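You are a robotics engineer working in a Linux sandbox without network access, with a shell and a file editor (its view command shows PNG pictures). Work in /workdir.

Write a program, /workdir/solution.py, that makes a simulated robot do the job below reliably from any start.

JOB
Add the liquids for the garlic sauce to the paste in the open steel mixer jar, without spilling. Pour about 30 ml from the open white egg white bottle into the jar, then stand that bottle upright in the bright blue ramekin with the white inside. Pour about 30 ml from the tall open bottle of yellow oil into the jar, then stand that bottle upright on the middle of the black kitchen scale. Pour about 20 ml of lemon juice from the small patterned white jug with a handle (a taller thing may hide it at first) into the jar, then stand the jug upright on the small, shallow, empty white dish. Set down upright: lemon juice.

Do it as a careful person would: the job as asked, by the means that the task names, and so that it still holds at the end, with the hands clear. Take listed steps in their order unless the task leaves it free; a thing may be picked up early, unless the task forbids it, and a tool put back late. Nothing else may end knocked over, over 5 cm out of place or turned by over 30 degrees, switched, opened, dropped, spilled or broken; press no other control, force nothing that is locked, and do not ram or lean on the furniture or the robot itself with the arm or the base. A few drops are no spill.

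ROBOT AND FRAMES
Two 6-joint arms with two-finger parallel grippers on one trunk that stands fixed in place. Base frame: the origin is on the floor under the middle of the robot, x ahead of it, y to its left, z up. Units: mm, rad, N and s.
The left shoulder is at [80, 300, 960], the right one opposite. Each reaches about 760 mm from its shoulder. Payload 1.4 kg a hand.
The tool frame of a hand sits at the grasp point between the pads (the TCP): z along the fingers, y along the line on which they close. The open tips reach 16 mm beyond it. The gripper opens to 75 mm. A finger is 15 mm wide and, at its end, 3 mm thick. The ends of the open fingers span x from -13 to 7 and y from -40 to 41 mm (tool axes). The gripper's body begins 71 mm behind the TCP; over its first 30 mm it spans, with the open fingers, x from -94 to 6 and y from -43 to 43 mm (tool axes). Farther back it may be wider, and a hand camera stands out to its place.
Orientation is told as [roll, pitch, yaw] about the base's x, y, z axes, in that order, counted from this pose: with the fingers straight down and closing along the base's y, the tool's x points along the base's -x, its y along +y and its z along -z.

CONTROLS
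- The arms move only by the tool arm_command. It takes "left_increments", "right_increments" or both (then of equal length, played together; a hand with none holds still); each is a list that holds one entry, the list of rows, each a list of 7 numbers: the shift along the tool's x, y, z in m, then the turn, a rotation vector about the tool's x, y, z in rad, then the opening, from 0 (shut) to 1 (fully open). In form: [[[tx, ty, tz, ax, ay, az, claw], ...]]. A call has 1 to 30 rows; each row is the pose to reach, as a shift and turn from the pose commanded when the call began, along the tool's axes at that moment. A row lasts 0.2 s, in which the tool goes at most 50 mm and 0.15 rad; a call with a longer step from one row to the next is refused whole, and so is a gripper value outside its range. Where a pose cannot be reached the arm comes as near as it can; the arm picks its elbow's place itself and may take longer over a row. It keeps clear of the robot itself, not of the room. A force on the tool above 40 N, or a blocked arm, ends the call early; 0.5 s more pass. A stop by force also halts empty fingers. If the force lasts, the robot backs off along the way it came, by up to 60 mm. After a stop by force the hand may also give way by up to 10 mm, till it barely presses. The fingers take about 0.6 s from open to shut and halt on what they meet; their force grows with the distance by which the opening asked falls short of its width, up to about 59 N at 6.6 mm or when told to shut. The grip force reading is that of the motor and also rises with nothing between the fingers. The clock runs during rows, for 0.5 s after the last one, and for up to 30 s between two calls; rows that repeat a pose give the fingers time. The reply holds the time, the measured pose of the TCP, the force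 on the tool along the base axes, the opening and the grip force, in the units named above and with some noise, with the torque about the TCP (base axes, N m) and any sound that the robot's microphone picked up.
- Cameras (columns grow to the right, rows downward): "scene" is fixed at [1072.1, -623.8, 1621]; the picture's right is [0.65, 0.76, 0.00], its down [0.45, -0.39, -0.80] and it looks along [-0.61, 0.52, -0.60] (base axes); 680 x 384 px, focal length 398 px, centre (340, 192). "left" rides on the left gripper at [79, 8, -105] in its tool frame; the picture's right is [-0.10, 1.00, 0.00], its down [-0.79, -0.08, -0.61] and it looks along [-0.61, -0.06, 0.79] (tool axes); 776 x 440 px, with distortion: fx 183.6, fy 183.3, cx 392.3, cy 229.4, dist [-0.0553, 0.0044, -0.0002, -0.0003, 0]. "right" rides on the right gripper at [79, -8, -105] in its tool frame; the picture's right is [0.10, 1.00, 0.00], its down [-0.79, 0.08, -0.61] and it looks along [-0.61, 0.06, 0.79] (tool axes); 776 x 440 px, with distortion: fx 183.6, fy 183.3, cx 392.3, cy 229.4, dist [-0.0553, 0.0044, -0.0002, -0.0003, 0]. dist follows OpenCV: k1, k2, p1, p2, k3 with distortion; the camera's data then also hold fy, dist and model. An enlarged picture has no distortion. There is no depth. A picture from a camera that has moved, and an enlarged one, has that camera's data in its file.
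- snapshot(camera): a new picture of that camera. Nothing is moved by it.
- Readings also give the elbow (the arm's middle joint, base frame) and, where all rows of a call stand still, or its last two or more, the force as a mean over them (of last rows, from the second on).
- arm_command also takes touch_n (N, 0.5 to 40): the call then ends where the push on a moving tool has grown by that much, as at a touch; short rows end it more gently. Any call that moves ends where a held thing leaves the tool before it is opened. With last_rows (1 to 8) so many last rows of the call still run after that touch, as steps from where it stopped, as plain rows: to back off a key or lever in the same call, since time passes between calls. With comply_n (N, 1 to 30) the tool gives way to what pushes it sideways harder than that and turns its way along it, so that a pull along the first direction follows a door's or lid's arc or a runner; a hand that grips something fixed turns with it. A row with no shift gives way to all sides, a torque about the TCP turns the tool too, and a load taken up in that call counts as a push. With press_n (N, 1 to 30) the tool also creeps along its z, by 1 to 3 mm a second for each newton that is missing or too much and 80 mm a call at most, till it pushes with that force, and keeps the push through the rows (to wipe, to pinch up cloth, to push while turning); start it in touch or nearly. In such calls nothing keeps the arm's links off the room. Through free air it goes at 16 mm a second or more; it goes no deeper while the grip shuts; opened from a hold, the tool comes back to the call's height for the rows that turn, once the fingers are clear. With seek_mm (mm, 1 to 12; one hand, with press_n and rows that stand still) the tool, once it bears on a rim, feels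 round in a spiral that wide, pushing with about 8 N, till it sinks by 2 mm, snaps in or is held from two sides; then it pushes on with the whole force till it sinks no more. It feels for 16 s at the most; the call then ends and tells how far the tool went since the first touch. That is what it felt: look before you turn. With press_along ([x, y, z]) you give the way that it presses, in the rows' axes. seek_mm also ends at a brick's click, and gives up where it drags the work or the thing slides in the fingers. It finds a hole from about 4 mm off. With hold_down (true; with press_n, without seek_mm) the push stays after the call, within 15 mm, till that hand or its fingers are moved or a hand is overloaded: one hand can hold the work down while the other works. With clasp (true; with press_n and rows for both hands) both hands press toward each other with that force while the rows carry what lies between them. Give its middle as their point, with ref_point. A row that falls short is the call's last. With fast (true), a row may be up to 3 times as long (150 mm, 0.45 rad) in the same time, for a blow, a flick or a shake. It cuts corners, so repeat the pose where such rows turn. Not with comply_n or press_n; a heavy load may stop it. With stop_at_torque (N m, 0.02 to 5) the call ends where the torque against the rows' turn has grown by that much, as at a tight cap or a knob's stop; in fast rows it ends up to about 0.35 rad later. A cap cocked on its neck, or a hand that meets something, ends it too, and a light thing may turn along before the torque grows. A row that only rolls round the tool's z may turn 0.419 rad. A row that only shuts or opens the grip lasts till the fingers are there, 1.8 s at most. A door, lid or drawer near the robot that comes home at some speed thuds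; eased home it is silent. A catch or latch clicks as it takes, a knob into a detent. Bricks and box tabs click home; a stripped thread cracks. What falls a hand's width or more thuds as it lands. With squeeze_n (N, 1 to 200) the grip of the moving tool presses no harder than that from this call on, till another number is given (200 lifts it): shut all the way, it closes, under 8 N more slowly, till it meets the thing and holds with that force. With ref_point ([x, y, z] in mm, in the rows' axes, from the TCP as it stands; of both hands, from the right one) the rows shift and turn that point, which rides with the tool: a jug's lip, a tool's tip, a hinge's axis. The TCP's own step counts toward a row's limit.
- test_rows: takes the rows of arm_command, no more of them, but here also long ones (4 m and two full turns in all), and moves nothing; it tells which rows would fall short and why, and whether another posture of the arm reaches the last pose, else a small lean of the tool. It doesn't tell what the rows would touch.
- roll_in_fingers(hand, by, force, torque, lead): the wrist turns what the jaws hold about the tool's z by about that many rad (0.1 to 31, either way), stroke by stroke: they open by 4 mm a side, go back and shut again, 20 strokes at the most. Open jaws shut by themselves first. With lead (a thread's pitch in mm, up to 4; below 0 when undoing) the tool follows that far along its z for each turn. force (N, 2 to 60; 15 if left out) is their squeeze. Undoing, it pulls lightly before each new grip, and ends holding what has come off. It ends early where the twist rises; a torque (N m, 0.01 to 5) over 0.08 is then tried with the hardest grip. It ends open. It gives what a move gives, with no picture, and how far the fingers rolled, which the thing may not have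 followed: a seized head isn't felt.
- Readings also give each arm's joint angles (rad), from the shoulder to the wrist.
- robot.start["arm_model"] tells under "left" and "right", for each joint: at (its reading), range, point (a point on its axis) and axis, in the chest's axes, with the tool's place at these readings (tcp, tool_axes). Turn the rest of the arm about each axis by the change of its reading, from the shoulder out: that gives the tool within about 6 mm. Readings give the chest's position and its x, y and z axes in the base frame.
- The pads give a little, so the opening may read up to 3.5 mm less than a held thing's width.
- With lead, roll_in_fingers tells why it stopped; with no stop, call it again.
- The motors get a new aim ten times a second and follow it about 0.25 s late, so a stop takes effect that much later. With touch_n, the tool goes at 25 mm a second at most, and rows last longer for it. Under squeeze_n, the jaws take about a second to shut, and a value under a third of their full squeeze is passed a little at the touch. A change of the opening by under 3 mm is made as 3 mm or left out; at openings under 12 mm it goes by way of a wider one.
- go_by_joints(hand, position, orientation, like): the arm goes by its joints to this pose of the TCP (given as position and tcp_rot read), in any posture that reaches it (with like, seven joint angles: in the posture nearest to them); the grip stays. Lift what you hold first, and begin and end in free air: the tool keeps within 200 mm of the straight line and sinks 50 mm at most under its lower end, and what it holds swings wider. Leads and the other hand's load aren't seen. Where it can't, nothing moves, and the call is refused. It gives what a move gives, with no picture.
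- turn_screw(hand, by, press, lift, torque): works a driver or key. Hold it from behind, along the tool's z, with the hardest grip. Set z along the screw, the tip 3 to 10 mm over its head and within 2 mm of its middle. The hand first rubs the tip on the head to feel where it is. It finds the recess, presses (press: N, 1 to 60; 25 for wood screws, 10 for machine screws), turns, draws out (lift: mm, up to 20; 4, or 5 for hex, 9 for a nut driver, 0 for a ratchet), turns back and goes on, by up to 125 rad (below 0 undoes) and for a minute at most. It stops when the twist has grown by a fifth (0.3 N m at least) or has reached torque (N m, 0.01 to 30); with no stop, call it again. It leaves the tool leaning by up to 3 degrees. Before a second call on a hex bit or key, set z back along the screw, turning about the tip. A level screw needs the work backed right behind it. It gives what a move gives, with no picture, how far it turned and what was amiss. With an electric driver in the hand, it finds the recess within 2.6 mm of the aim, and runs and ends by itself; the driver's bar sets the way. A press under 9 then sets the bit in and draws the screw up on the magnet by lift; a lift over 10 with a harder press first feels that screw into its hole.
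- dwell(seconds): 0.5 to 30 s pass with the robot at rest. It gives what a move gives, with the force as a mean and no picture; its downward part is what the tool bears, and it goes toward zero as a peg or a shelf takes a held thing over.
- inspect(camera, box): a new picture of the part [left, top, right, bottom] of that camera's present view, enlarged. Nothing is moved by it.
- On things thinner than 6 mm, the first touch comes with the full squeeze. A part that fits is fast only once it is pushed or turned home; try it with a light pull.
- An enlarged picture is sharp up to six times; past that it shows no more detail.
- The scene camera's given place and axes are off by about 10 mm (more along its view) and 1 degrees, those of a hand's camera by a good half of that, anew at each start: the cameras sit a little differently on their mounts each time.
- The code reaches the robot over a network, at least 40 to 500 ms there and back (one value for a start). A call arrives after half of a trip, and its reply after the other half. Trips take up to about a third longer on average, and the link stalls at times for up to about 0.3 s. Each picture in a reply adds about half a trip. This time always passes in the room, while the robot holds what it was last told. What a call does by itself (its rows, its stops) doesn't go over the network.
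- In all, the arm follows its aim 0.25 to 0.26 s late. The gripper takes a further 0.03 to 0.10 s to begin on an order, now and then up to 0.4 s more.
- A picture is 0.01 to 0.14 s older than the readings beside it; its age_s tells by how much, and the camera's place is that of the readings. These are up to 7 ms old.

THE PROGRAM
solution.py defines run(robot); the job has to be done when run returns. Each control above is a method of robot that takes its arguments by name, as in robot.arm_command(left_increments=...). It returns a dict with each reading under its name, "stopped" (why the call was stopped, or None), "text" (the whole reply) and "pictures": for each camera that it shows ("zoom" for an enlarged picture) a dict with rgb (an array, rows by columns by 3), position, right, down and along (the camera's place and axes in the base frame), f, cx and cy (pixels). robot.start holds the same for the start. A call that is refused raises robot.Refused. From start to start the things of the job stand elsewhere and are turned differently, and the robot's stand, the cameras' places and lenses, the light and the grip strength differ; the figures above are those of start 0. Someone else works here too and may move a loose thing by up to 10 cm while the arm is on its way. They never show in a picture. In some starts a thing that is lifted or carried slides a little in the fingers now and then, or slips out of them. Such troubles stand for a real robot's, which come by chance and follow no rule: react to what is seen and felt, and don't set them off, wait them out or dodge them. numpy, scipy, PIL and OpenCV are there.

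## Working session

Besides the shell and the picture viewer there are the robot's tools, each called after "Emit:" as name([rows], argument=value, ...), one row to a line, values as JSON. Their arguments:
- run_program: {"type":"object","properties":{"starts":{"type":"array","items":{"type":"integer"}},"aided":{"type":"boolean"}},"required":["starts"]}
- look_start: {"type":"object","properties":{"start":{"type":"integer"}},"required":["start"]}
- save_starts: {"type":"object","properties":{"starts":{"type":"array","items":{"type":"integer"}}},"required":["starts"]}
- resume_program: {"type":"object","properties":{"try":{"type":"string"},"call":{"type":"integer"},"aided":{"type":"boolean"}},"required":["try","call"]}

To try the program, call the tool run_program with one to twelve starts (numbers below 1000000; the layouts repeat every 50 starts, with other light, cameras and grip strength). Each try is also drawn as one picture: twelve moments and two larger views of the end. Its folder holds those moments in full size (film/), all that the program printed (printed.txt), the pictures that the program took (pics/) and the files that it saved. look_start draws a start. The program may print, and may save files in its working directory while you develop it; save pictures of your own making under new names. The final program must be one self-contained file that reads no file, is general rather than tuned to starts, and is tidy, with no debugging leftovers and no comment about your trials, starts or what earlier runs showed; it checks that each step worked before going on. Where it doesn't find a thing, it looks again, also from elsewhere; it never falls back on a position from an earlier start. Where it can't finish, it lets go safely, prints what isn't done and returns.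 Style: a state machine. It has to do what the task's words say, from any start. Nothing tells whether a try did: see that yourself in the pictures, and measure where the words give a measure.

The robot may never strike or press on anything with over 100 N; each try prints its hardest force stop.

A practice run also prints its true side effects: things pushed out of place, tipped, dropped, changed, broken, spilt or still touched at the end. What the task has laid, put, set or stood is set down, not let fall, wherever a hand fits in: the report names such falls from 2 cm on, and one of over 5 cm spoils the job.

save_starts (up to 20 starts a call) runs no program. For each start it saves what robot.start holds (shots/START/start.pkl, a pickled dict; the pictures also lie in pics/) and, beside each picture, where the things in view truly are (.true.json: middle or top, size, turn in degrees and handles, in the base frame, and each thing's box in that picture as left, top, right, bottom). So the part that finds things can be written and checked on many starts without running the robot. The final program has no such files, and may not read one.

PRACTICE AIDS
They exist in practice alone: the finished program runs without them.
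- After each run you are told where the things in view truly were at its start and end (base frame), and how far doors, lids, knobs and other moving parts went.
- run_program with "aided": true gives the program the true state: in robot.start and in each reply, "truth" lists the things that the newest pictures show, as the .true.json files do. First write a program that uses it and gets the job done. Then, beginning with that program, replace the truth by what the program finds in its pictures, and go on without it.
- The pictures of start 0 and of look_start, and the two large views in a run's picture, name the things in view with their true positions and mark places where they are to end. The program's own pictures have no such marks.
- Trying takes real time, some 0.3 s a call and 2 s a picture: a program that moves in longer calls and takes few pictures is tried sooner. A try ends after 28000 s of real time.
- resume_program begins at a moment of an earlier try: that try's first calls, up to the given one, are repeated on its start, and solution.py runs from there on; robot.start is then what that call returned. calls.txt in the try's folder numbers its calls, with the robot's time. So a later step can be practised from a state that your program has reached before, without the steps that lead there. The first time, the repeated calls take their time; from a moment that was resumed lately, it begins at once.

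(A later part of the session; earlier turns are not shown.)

Emit:
run_program(starts=[62,78,152,25], aided=true)

```text
start 62: the program ran to its end; ended at 454 s after 503 calls; force stops 0; side effects: none; picture: runs/026_start62/film.png
truly, at the start (base frame, mm): egg white bottle middle [524.0, 246.0, 969.0], turned 160.0 degrees; steel mixer jar middle [654.0, -20.0, 986.0], turned -180.0 degrees; ramekin middle [657.0, 177.0, 923.0], turned 144.0 degrees; oil bottle middle [626.0, -199.0, 1009.0], turned 4.0 degrees; kitchen scale pan top [598.0, -350.0, 918.0], turned -90.0 degrees; lemon juice jug middle [734.0, -208.0, 940.0], turned 15.0 degrees; dip dish middle [497.0, -172.0, 913.0], turned -19.0 degrees; kitchen scale tare button middle [494.0, -405.0, 919.0], slid to -0.0 (shut 0.0, open 2.0); egg white bottle cap middle [550.0, 350.0, 908.0], turned -90.0 degrees; kitchen scale middle [580.0, -350.0, 909.0], turned -90.0 degrees; lid clip middle [510.0, 591.0, 918.0], turned to 0.0 degrees (shut 0.0, open 95.0); lid clip middle [636.0, 534.0, 918.0], turned to 0.0 degrees (shut 0.0, open 95.0); domed lid middle [590.0, 600.0, 950.0], turned -90.0 degrees; small feed cap middle [590.0, 600.0, 1004.0], turned -90.0 degrees; top drawer middle [689.0, -58.0, 779.0], slid to 0.0 (shut 0.0, open 475.0); salt pot middle [750.0, -515.0, 920.0], turned -90.0 degrees
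truly, at the end (base frame, mm): egg white bottle middle [524.0, 246.0, 969.0], turned 160.0 degrees; steel mixer jar middle [654.0, -20.0, 986.0], turned 180.0 degrees; ramekin middle [657.0, 177.0, 923.0], turned 144.0 degrees; oil bottle middle [501.0, -169.0, 1017.0], turned 0.0 degrees; kitchen scale pan top [598.0, -350.0, 918.0], turned -90.0 degrees; lemon juice jug middle [605.0, -360.0, 958.0], turned -40.0 degrees; dip dish middle [497.0, -172.0, 913.0], turned -19.0 degrees; kitchen scale tare button middle [494.0, -405.0, 919.0], slid to -0.0 (shut 0.0, open 2.0); kitchen scale middle [580.0, -350.0, 909.0], turned -90.0 degrees; egg white bottle cap middle [550.0, 350.0, 908.0], turned -90.0 degrees; salt pot middle [750.0, -515.0, 920.0], turned -90.0 degrees; small feed cap middle [590.0, 600.0, 1004.0], turned -90.0 degrees; lid clip middle [510.0, 591.0, 918.0], turned to 0.0 degrees (shut 0.0, open 95.0); domed lid middle [590.0, 600.0, 950.0], turned -90.0 degrees; lid clip middle [636.0, 534.0, 918.0], turned to 0.0 degrees (shut 0.0, open 95.0)
truly, parts that move: kitchen scale tare button slides from 0 (shut) to 2 (open) mm: -0 at the start, -0 to -0 on the way, -0 at the end; lid clip turns from 0 (shut) to 95 (open) degrees: 0 at the start, 0 to 0 on the way, 0 at the end; lid clip turns from 0 (shut) to 95 (open) degrees: 0 at the start, 0 to 0 on the way, 0 at the end; top drawer slides from 0 (shut) to 475 (open) mm: 0 at the start, 0 to 0 on the way, 0 at the end; speed dial turns from 0 (shut) to 120 (open) degrees: 0 at the start, 0 to 0 on the way, 0 at the end; overload reset button slides from 0 (shut) to 3 (open) mm: -0 at the start, -0 to -0 on the way, -0 at the end; whipping rotor turns from 0 (shut) to 360 (open) degrees: -0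 at the start, -0 to -0 on the way, -0 at the end; lid clip turns from 0 (shut) to 95 (open) degrees: 0 at the start, 0 to 0 on the way, 0 at the end
sim 453.9 real 3798 MB 400 poured {'egg': 0, 'oil': 0, 'jug': 0} left [] ['136 lift: stopped in row 10 (right hand): the held thing left the tool; the comm', '346 tip_back: only about 17 ml have run from the lemon juice jug', '411 tip_back: only about 17 ml have run from the lemon juice jug', ('est', [19.9, 17.3])]

start 78: the program ran to its end; ended at 392 s after 348 calls; force stops 0; side effects: none; picture: runs/026_start78/film.png
truly, at the start (base frame, mm): egg white bottle middle [539.0, 123.0, 969.0], turned 10.0 degrees; steel mixer jar middle [654.0, -20.0, 986.0], turned -180.0 degrees; ramekin middle [662.0, 337.0, 923.0], turned -24.0 degrees; oil bottle middle [636.0, -198.0, 1009.0], turned 172.0 degrees; kitchen scale pan top [598.0, -350.0, 918.0], turned -90.0 degrees; lemon juice jug middle [728.0, -201.0, 940.0], turned 89.0 degrees; dip dish middle [515.0, -185.0, 913.0], turned 35.0 degrees; kitchen scale tare button middle [494.0, -405.0, 919.0], slid to -0.0 (shut 0.0, open 2.0); egg white bottle cap middle [550.0, 350.0, 908.0], turned -90.0 degrees; kitchen scale middle [580.0, -350.0, 909.0], turned -90.0 degrees; lid clip middle [510.0, 591.0, 918.0], turned to 0.0 degrees (shut 0.0, open 95.0); lid clip middle [636.0, 534.0, 918.0], turned to 0.0 degrees (shut 0.0, open 95.0); domed lid middle [590.0, 600.0, 950.0], turned -90.0 degrees; small feed cap middle [590.0, 600.0, 1004.0], turned -90.0 degrees; top drawer middle [689.0, -58.0, 779.0], slid to 0.0 (shut 0.0, open 475.0); salt pot middle [750.0, -515.0, 920.0], turned -90.0 degrees
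truly, at the end (base frame, mm): egg white bottle middle [539.0, 123.0, 969.0], turned 10.0 degrees; steel mixer jar middle [654.0, -20.0, 986.0], turned 180.0 degrees; ramekin middle [662.0, 337.0, 923.0], turned -24.0 degrees; oil bottle middle [511.0, -182.0, 1017.0], turned 172.0 degrees; kitchen scale pan top [598.0, -350.0, 918.0], turned -90.0 degrees; lemon juice jug middle [606.0, -363.0, 958.0], turned -46.0 degrees; dip dish middle [515.0, -185.0, 913.0], turned 35.0 degrees; kitchen scale tare button middle [494.0, -405.0, 919.0], slid to -0.0 (shut 0.0, open 2.0); kitchen scale middle [580.0, -350.0, 909.0], turned -90.0 degrees; egg white bottle cap middle [550.0, 350.0, 908.0], turned -90.0 degrees; salt pot middle [750.0, -515.0, 920.0], turned -90.0 degrees; small feed cap middle [590.0, 600.0, 1004.0], turned -90.0 degrees; lid clip middle [510.0, 591.0, 918.0], turned to 0.0 degrees (shut 0.0, open 95.0); domed lid middle [590.0, 600.0, 950.0], turned -90.0 degrees; lid clip middle [636.0, 534.0, 918.0], turned to 0.0 degrees (shut 0.0, open 95.0)
truly, parts that move: kitchen scale tare button slides from 0 (shut) to 2 (open) mm: -0 at the start, -0 to -0 on the way, -0 at the end; lid clip turns from 0 (shut) to 95 (open) degrees: 0 at the start, 0 to 0 on the way, 0 at the end; lid clip turns from 0 (shut) to 95 (open) degrees: 0 at the start, 0 to 0 on the way, 0 at the end; top drawer slides from 0 (shut) to 475 (open) mm: 0 at the start, 0 to 0 on the way, 0 at the end; speed dial turns from 0 (shut) to 120 (open) degrees: 0 at the start, 0 to 0 on the way, 0 at the end; overload reset button slides from 0 (shut) to 3 (open) mm: -0 at the start, -0 to -0 on the way, -0 at the end; lid clip turns from 0 (shut) to 95 (open) degrees: 0 at the start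, 0 to 0 on the way, 0 at the end; second drawer slides from 0 (shut) to 475 (open) mm: 0 at the start, 0 to 0 on the way, 0 at the end
sim 391.2 real 3031 MB 397 poured {'egg': 0, 'oil': 0, 'jug': 0} left [] [('est', [19.7, 19.8])]

start 152: the program ran to its end; ended at 646 s after 462 calls; force stops 0; side effects: none; picture: runs/026_start152/film.png
truly, at the start (base frame, mm): egg white bottle middle [507.0, 181.0, 969.0], turned -60.0 degrees; steel mixer jar middle [554.0, -20.0, 986.0], turned -180.0 degrees; ramekin middle [568.0, 311.0, 923.0], turned -142.0 degrees; oil bottle middle [537.0, -210.0, 1009.0], turned -100.0 degrees; kitchen scale pan top [498.0, -350.0, 918.0], turned -90.0 degrees; lemon juice jug middle [630.0, -225.0, 940.0], turned -90.0 degrees; dip dish middle [387.0, -150.0, 913.0], turned -177.0 degrees; kitchen scale tare button middle [394.0, -405.0, 919.0], slid to -0.0 (shut 0.0, open 2.0); egg white bottle cap middle [450.0, 350.0, 908.0], turned -90.0 degrees; kitchen scale middle [480.0, -350.0, 909.0], turned -90.0 degrees; lid clip middle [410.0, 591.0, 918.0], turned to 0.0 degrees (shut 0.0, open 95.0); lid clip middle [536.0, 534.0, 918.0], turned to 0.0 degrees (shut 0.0, open 95.0); domed lid middle [490.0, 600.0, 950.0], turned -90.0 degrees; small feed cap middle [490.0, 600.0, 1004.0], turned -90.0 degrees; top drawer middle [589.0, -58.0, 779.0], slid to 0.0 (shut 0.0, open 475.0); whipping rotor middle [570.0, -20.0, 941.0], turned to -0.0 degrees (shut 0.0, open 360.0)
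truly, at the end (base frame, mm): egg white bottle middle [507.0, 181.0, 969.0], turned -60.0 degrees; steel mixer jar middle [554.0, -20.0, 986.0], turned -180.0 degrees; ramekin middle [568.0, 311.0, 923.0], turned -142.0 degrees; oil bottle middle [505.0, -353.0, 1027.0], turned -111.0 degrees; kitchen scale pan top [498.0, -350.0, 918.0], turned -90.0 degrees; lemon juice jug middle [630.0, -225.0, 940.0], turned -90.0 degrees; dip dish middle [387.0, -150.0, 913.0], turned -177.0 degrees; kitchen scale tare button middle [394.0, -405.0, 919.0], slid to -0.0 (shut 0.0, open 2.0); kitchen scale middle [480.0, -350.0, 909.0], turned -90.0 degrees; egg white bottle cap middle [450.0, 350.0, 908.0], turned -90.0 degrees; small feed cap middle [490.0, 600.0, 1004.0], turned -90.0 degrees; lid clip middle [536.0, 534.0, 918.0], turned to 0.0 degrees (shut 0.0, open 95.0); domed lid middle [490.0, 600.0, 950.0], turned -90.0 degrees; salt pot middle [650.0, -515.0, 920.0], turned -90.0 degrees; speed dial middle [662.0, 103.0, 970.0], turned to 0.0 degrees (shut 0.0, open 120.0)
truly, parts that move: kitchen scale tare button slides from 0 (shut) to 2 (open) mm: -0 at the start, -0 to -0 on the way, -0 at the end; lid clip turns from 0 (shut) to 95 (open) degrees: 0 at the start, 0 to 0 on the way, 0 at the end; lid clip turns from 0 (shut) to 95 (open) degrees: 0 at the start, 0 to 0 on the way, 0 at the end; top drawer slides from 0 (shut) to 475 (open) mm: 0 at the start, 0 to 0 on the way, 0 at the end; whipping rotor turns from 0 (shut) to 360 (open) degrees: -0 at the start, -0 to -0 on the way, -0 at the end; speed dial turns from 0 (shut) to 120 (open) degrees: 0 at the start, 0 to 0 on the way, 0 at the end; overload reset button slides from 0 (shut) to 3 (open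) mm: -0 at the start, -0 to -0 on the way, -0 at the end; drive coupler turns from 0 (shut) to 360 (open) degrees: -0 at the start, -0 to -0 on the way, -0 at the end
sim 644.3 real 4144 MB 409 poured {'egg': 0, 'oil': 0, 'jug': 0} left [] ['42 lift: the oil bottle has slid in the fingers', ('est', [30.6, 30.2, 30.5])]

start 25: the program ran to its end; ended at 344 s after 319 calls; force stops 0; side effects: none; picture: runs/026_start25/film.png
truly, at the start (base frame, mm): egg white bottle middle [673.0, 178.0, 969.0], turned 123.0 degrees; steel mixer jar middle [628.0, 5.0, 986.0], turned 170.0 degrees; ramekin middle [517.0, 257.0, 923.0], turned -57.0 degrees; oil bottle middle [624.0, -154.0, 1009.0], turned -163.0 degrees; kitchen scale pan top [598.0, -350.0, 918.0], turned -90.0 degrees; lemon juice jug middle [730.0, -225.0, 940.0], turned -90.0 degrees; dip dish middle [522.0, -192.0, 913.0], turned 1.0 degrees; kitchen scale middle [580.0, -350.0, 909.0], turned -90.0 degrees; egg white bottle cap middle [550.0, 350.0, 908.0], turned -90.0 degrees; lid clip middle [510.0, 591.0, 918.0], turned to 0.0 degrees (shut 0.0, open 95.0); top drawer middle [689.0, -58.0, 779.0], slid to 0.0 (shut 0.0, open 475.0); lid clip middle [636.0, 534.0, 918.0], turned to 0.0 degrees (shut 0.0, open 95.0); salt pot middle [750.0, -515.0, 920.0], turned -90.0 degrees; domed lid middle [590.0, 600.0, 950.0], turned -90.0 degrees; small feed cap middle [590.0, 600.0, 1004.0], turned -90.0 degrees
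truly, at the end (base frame, mm): egg white bottle middle [521.0, 257.0, 977.0], turned 114.0 degrees; steel mixer jar middle [628.0, 5.0, 986.0], turned 170.0 degrees; ramekin middle [517.0, 257.0, 923.0], turned -57.0 degrees; oil bottle middle [602.0, -352.0, 1027.0], turned 173.0 degrees; kitchen scale pan top [598.0, -350.0, 918.0], turned -90.0 degrees; lemon juice jug middle [542.0, -199.0, 948.0], turned -38.0 degrees; dip dish middle [522.0, -192.0, 913.0], turned 1.0 degrees; kitchen scale tare button middle [494.0, -405.0, 919.0], slid to -0.0 (shut 0.0, open 2.0); egg white bottle cap middle [550.0, 350.0, 908.0], turned -90.0 degrees; kitchen scale middle [580.0, -350.0, 909.0], turned -90.0 degrees; small feed cap middle [590.0, 600.0, 1004.0], turned -90.0 degrees; lid clip middle [510.0, 591.0, 918.0], turned to 0.0 degrees (shut 0.0, open 95.0); domed lid middle [590.0, 600.0, 950.0], turned -90.0 degrees; lid clip middle [636.0, 534.0, 918.0], turned to 0.0 degrees (shut 0.0, open 95.0)
truly, parts that move: lid clip turns from 0 (shut) to 95 (open) degrees: 0 at the start, 0 to 0 on the way, 0 at the end; top drawer slides from 0 (shut) to 475 (open) mm: 0 at the start, 0 to 0 on the way, 0 at the end; lid clip turns from 0 (shut) to 95 (open) degrees: 0 at the start, 0 to 0 on the way, 0 at the end; kitchen scale tare button slides from 0 (shut) to 2 (open) mm: -0 at the start, -0 to -0 on the way, -0 at the end; speed dial turns from 0 (shut) to 120 (open) degrees: 0 at the start, 0 to 0 on the way, 0 at the end; drive coupler turns from 0 (shut) to 360 (open) degrees: -0 at the start, -0 to -0 on the way, -0 at the end; overload reset button slides from 0 (shut) to 3 (open) mm: -0 at the start, -0 to -0 on the way, -0 at the end; lid clip turns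 from 0 (shut) to 95 (open) degrees: 0 at the start, 0 to 0 on the way, 0 at the end
sim 343.6 real 2715 MB 428 poured {'egg': 30, 'oil': 30, 'jug': 20} left [] []
```

```bash
cd /workdir; ls; cat solution.py; ls runs | tail -12; wc -l src/*.py
```

```text
cache
dev
pics
runs
shots
solution.py
src
src_ctx5
src_ctx8
start0
import sys; sys.path.insert(0,'/workdir/dev')
from expt import *
Expt.which={62:'jug',78:'jug',152:'oil'}.get(START)
Expt.cycles=2 if Expt.which=='jug' else 3
Traced.twice=('jug',) if START!=152 else ('oil',)
def run(robot): main(robot,Expt if Expt.which else Traced)
023_start11
023_start5
023_start53
024_start0
025_start150
025_start153
025_start61
025_start8
026_start152
026_start25
026_start62
026_start78
   159 src/10_geometry.py
   140 src/20_shapes.py
    35 src/25_robot_shape.py
   240 src/30_vision.py
    92 src/35_search.py
   193 src/40_world.py
   179 src/50_rig.py
   306 src/60_plan.py
   173 src/70_pour.py
   479 src/80_job.py
  1996 total
```

```bash
cd /workdir; ls runs/026_start62 runs/026_start78 runs/026_start152; cat dev/weighed.py; cat dev/expt.py
```

```text
runs/026_start152:
calls.txt
film
film.png
log.pkl
notes.txt
pics
printed.txt
solution.py
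w0.png
w1.png
w2.png
w3.png

runs/026_start62:
calls.txt
film
film.png
log.pkl
notes.txt
pics
printed.txt
solution.py
w0.png
w1.png
w2.png

runs/026_start78:
calls.txt
film
film.png
log.pkl
notes.txt
pics
printed.txt
solution.py
w0.png
w1.png
w2.png
E,O,J=1.03,0.92,1.03
TRUE={k:round(v,1) for k,v in {'020_start3_0':12/J,'020_start3_1':19/J,'022_start3_0':3/J,'020_start51_0':35/E,'020_start51_1':33/E,'022_start2_0':31/O,'022_start2_1':27/O,'022_start2_2':29/O,
'023_start53_0':16/J,'023_start53_1':15/J,'023_start53_3':16/J,'023_start101_0':22/E,'023_start101_1':15/E,'023_start101_2':18/E,
'025_start150_0':28/E,'025_start150_1':28/E,'025_start150_2':34/E,'025_start153_0':21/J,'025_start153_1':18/J,
}.items()}
"""Pour experiments with weighing (development only)."""
from harness import *
def read_scale(job,name):
    rig,arm,sc=job.rig,job.arm,job.things['scale']
    d=apply(sc.pose,[-85,0,18]); job.travel(arm,looking_from(arm,d+[-175,0,130],d+[0,0,45]))
    wide=rig.picture(arm.hand); m=job.world.spot(sc,wide); P=m.pose if m.score>LIKELY else sc.pose
    v=rig.enlarged(wide,wide.pixels(apply(P,block((-102,-68),(-36,36),(18,18.1)))))
    g=np.stack(np.meshgrid(np.arange(-66,-106,-.5),np.arange(38,-38,-.5),[18],indexing='ij'),-1)[:,:,0]
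    cv2.imwrite(f'{name}.png',remap(v.rgb,v.pixels(apply(P,g)))[...,::-1])
class Expt(Traced):
    which='egg'; cycles=3
    def survey(self):
        n=super().survey()
        VESSELS['egg'].goal=VESSELS['jug'].goal='scale'
        self.errands={k:[] for k in VESSELS}; self.errands[self.which]=['place']
        if self.which=='jug': VESSELS['oil'].goal='dish'; self.errands['oil']=['place']
        self.estimates=[]
        return n
    def look_over(self):
        views=self.scene_views()+[self.rig.picture(hand) for hand in SIDE]
        for k in {self.thing.name,'jar','scale'}:
            if self.things[k] is not self.arm.held and self.things[k].pose is not None: self.world.stays(self.things[k],views)
    def release(self):
        n=super().release()
        if self.thing.name!=self.which or self.errand: return n
        read_scale(self,f'w{self.weighings}'); self.weighings+=1
        self.estimates.append(round(self.poured[self.which],1)); self.poured[self.which]=0.0
        if self.weighings>self.cycles:
            self.troubles.append(('est',self.estimates[1:])); return None
        self.errands[self.which]=['pour','place']
        return n
```

```bash
cd /workdir; python3 - <<'E'
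import cv2, numpy as np, glob
rows=[]
for s in (62,78,152):
    ims=[cv2.imread(f) for f in sorted(glob.glob(f'runs/026_start{s}/w?.png'))]
    ims=[cv2.resize(i,None,fx=2,fy=2,interpolation=cv2.INTER_CUBIC) for i in ims]
    while len(ims)<4: ims.append(np.zeros_like(ims[0]))
    rows.append(np.hstack(ims))
cv2.imwrite('pics/a.png',np.vstack(rows))
E
cat src/70_pour.py
```

```text
# ---------------------------------------------------------------- measuring the dose

PITCH = 0.3     # mm for each pixel of the gauge


def thin(image):
    """What is narrow in a picture: steps and broad shades are taken out."""
    return image - median_filter(image, size=(1, 27))


class Gauge:
    """Measures the stream in enlarged pictures of the jar's mouth, against a picture taken before it ran."""

    def __init__(self, view, jar, lip, smear):
        self.view, self.lip, self.smear, self.side = view, lip, smear / PITCH, unit(np.cross(lip - view.eye, Z))
        rim = jar[:3, 3] + Z * SHAPES['jar'].height
        mouth, edge = (self.on_plane(rim + circle(radius, 0)) for radius in (62, 82))
        falls = np.arange(edge[:, 1].min(), edge[:, 1].max(), PITCH)
        self.corner = np.array([-120 * PITCH, falls[0]])
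        self.cells = np.dstack(np.meshgrid(np.arange(240.0), np.arange(len(falls))))
        points = lip + (self.corner[0] + PITCH * self.cells[..., :1]) * self.side - falls[:, None, None] * Z
        self.pixels = view.pixels(points).astype(np.float32)
        self.free = ((self.pixels > 12) & (self.pixels < view.size - 13)).all(-1)
        self.mouth = self.covered([mouth], 0) & (np.abs(self.cells[..., 0] - 120) < 80)
        self.drift, self.sharp = np.zeros(2), 0.0
        self.dry = remap(view.tones[..., 0], self.pixels)
        self.thin = thin(self.dry)

    def on_plane(self, points):
        """Where points show on the upright plane through the lip, as (to the side, down)."""
        normal, rays = np.cross(self.side, Z), points - self.view.eye
        met = self.view.eye - self.lip + rays * ((self.lip - self.view.eye) @ normal / (rays @ normal))[:, None]
        return np.c_[met @ self.side, -met[:, 2]]

    def covered(self, outlines, margin):
        mask = np.zeros(self.cells.shape[:2], np.uint8)
        for outline in outlines:
            hull = cv2.convexHull(np.clip((outline - self.corner) / PITCH, -5000, 5000).astype(np.int32))
            cv2.fillConvexPoly(mask, hull, 1)
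            cv2.polylines(mask, [hull], True, 1, 1 + int(2 * margin / PITCH))
        return mask > 0

    def aligned(self, view):
        """A picture laid over the dry one, as the watching hand creeps."""
        def detail(image):
            return blurred(image, 2) - cv2.blur(image, (41, 41))

        dry = detail(self.dry)
        around = cv2.copyMakeBorder(detail(remap(view.tones[..., 0], self.pixels)), *[40] * 4, cv2.BORDER_CONSTANT)
        likeness = cv2.matchTemplate(around, dry * self.free, cv2.TM_CCORR)
        self.drift = np.array(cv2.minMaxLoc(likeness)[3]) - 40.0
        slopes = np.dstack(np.gradient(dry)[::-1])[self.free]
        for _ in range(5):
            latest = remap(view.tones[..., 0], remap(self.pixels, self.cells + self.drift))
            error = (detail(latest) - dry)[self.free]
            weighted = slopes.T / (1 + (error / 0.03) ** 2)
            self.drift -= np.linalg.solve(weighted @ slopes + 1e-4 * np.eye(2), weighted @ error)
        if np.median(np.abs(error)) > 0.7 * np.median(np.abs(dry[self.free])):
            raise Failed('the jar no longer looks as it did')
        return latest

    def wet(self, latest, clear):
        """Where liquid falls. It is thin and sharp, unlike the reflections in the steel, and new in each picture."""
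        change = thin(latest) - self.thin
        fine, coarse = (cv2.GaussianBlur(change, (0, 0), sigma, sigmaY=self.smear) for sigma in (0.7, 2.2))
        before, self.sharp = self.sharp, fine - coarse
        clue = np.abs(self.sharp) > max(0.048, 12 * np.median(np.abs(self.sharp[clear])))
        patches = cv2.connectedComponents(cv2.dilate(clue.astype(np.uint8), np.ones((7, 11), np.uint8)))[1]
        renewed, whole = (np.bincount(patches.ravel(), part.ravel() ** 2) for part in (self.sharp - before, self.sharp))
        wet = (np.abs(fine) > 0.35 * cv2.dilate(np.abs(fine), np.ones((5, 15), np.uint8))) & clear & (patches > 0)
        wet = wet & (renewed > 0.35 * whole)[patches]
        return cv2.morphologyEx(wet.astype(np.uint8), cv2.MORPH_CLOSE, np.ones((1, 7), np.uint8))

    def past(self, parts):
        """The cells that these parts leave free, and in how many rows the stream would show there."""
        free = self.free & ~self.covered([self.on_plane(part) for part in parts], 8)
        return free, np.count_nonzero((free & self.mouth)[:, 100:140].all(1))

    def width(self, view, parts):
        """A measure of the stream's width, or None if its way can't be seen. parts: what stands in the view."""
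        self.free, rows = self.past(parts)
        self.rows = rows  # dev
        if rows < 25:
            return None
        wet = self.wet(self.aligned(view), self.free & self.mouth)
        self.shown = None, wet  # dev
        return np.sqrt(wet.sum(1) * PITCH).sum() / (rows + 15)


class Watch:
    """A camera, trained on the jar's mouth. seen_at: where that camera has the jar."""

    def __init__(self, rig, way, wide, seen_at):
        self.rig, self.way, self.wide = rig, way, wide
        self.offset = seen_at[:3, 3] - way.jar.pose[:3, 3]
        self.box = wide.pixels(seen_at[:3, 3] + circle(92, way.jar.shape.height))
        tilt = way.vessel.steepest - 14
        self.gauge = Gauge(rig.enlarged(wide, self.box), seen_at, way.lip_at(way.tool(tilt)) + self.offset, way.vessel.liquid.smear)
        self.rows = self.gauge.past(self.parts(way.tool(tilt)) + self.parts(way.space.arm.tool))[1]

    def parts(self, T):
        """The working hand and its vessel with the tool at T, where this camera has them."""
        arm = self.way.space.arm
        parts = hand_parts(arm.hand, arm.width) + [apply(arm.in_hand, part) for part in arm.held.shape.parts]
        return [apply(T, part) + self.offset for part in parts]

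    def width(self):
        """The stream's width in a new picture, if that shows its way, and the picture's age."""
        view, parts = self.rig.enlarged(self.wide, self.box), self.parts(self.way.space.arm.tool)
        self.last = view, parts  # dev
        return self.gauge.width(view, parts), view.age


def capacity(shape, vessel, tilts):
    """How many ml a vessel keeps at these tilts."""
    z = np.arange(3, shape.height, 0.5)
    radius = shape.radius_at(z) - vessel.wall
    edge = np.clip((vessel.lip[0] - 2.5 - np.outer(1 / np.tan(tilts * DEG), shape.height - z)) / radius, -1, 1)
    return (radius ** 2 * (np.arccos(edge) - edge * np.sqrt(1 - edge ** 2))).sum(1) * 0.5 / 1000


class Dose:
    """Reckons what has run out, weighing guesses at the filling, at how early it drips and at the gauge's scale."""

    def __init__(self, shape, vessel, now, tilt):
        self.liquid, self.time = vessel.liquid, now
        self.tilts = np.arange(100, 30, -0.25)
        self.keeps = self.liquid.bulk * capacity(shape, vessel, self.tilts)
        filling, early, scale = np.ix_(np.linspace(-5, 4, 600), np.linspace(0, 1, 5), np.linspace(-2, 2, 7))
        self.filling, self.early = self.liquid.filling * (1 + 0.2 * filling), self.liquid.early * early
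        self.scale = self.liquid.width * np.exp(0.22 * scale)
        self.poured = self.flow = 0 * filling * early
        self.belief = self.poured - 5 * np.log1p(filling ** 2 / 9) - 0.5 * scale ** 2
        self.history = [(now, tilt)]

    def run_until(self, now):
        times = np.linspace(self.time, now, 2 + int((now - self.time) / 0.1))
        for tilt in np.interp(times[1:] - self.liquid.delay, *np.array(self.history).T):
            over = self.filling - self.poured - np.interp(-tilt, -self.tilts, self.keeps)
            drops = self.liquid.drip * np.clip((over + self.early) / 2, 0, 1) * np.exp(-self.poured / 5.5)
            self.flow = np.maximum(over, 0) / self.liquid.lag + drops
            self.poured = self.poured + self.flow * (times[1] - times[0])
        self.time = now

    def see(self, width):
        """Weigh in a measured width. Drops may be missed, and now and then something else is taken for one."""
        noticed = 0.02 + 0.93 * (1 - np.exp(-self.flow / self.liquid.faint))
        if width < 0.015:
            self.belief = self.belief + np.log(1 - noticed)
        else:
            error = np.log(width / (self.scale * (self.flow + 0.08) ** self.liquid.growth)) / 0.45
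            self.belief = self.belief + np.log(noticed) - 3 * np.log1p(error ** 2 / 5)

    def weights(self):
        weights = np.exp(self.belief - self.belief.max()).sum(2, keepdims=True)
        return weights / weights.sum()

    def mean(self, values):
        return float((self.weights() * values).sum())

    def time_to(self, amount):
        """How long it takes at the present tilt till this much has run out."""
        share = (amount - self.mean(self.poured)) / (self.mean(self.flow) * self.liquid.lag + 0.01)
        return -self.liquid.lag * math.log(max(1 - share, 0.01))

    def tilt_for(self, over):
        """The tilt at which this many ml stand over the lip, if the vessel is as full as it well may be."""
        left = (self.filling - self.poured).ravel()
        order = np.argsort(left)
        most = np.interp(0.95, np.cumsum(self.weights().ravel()[order]), left[order])
        return np.interp(most - over, self.keeps, self.tilts)
```

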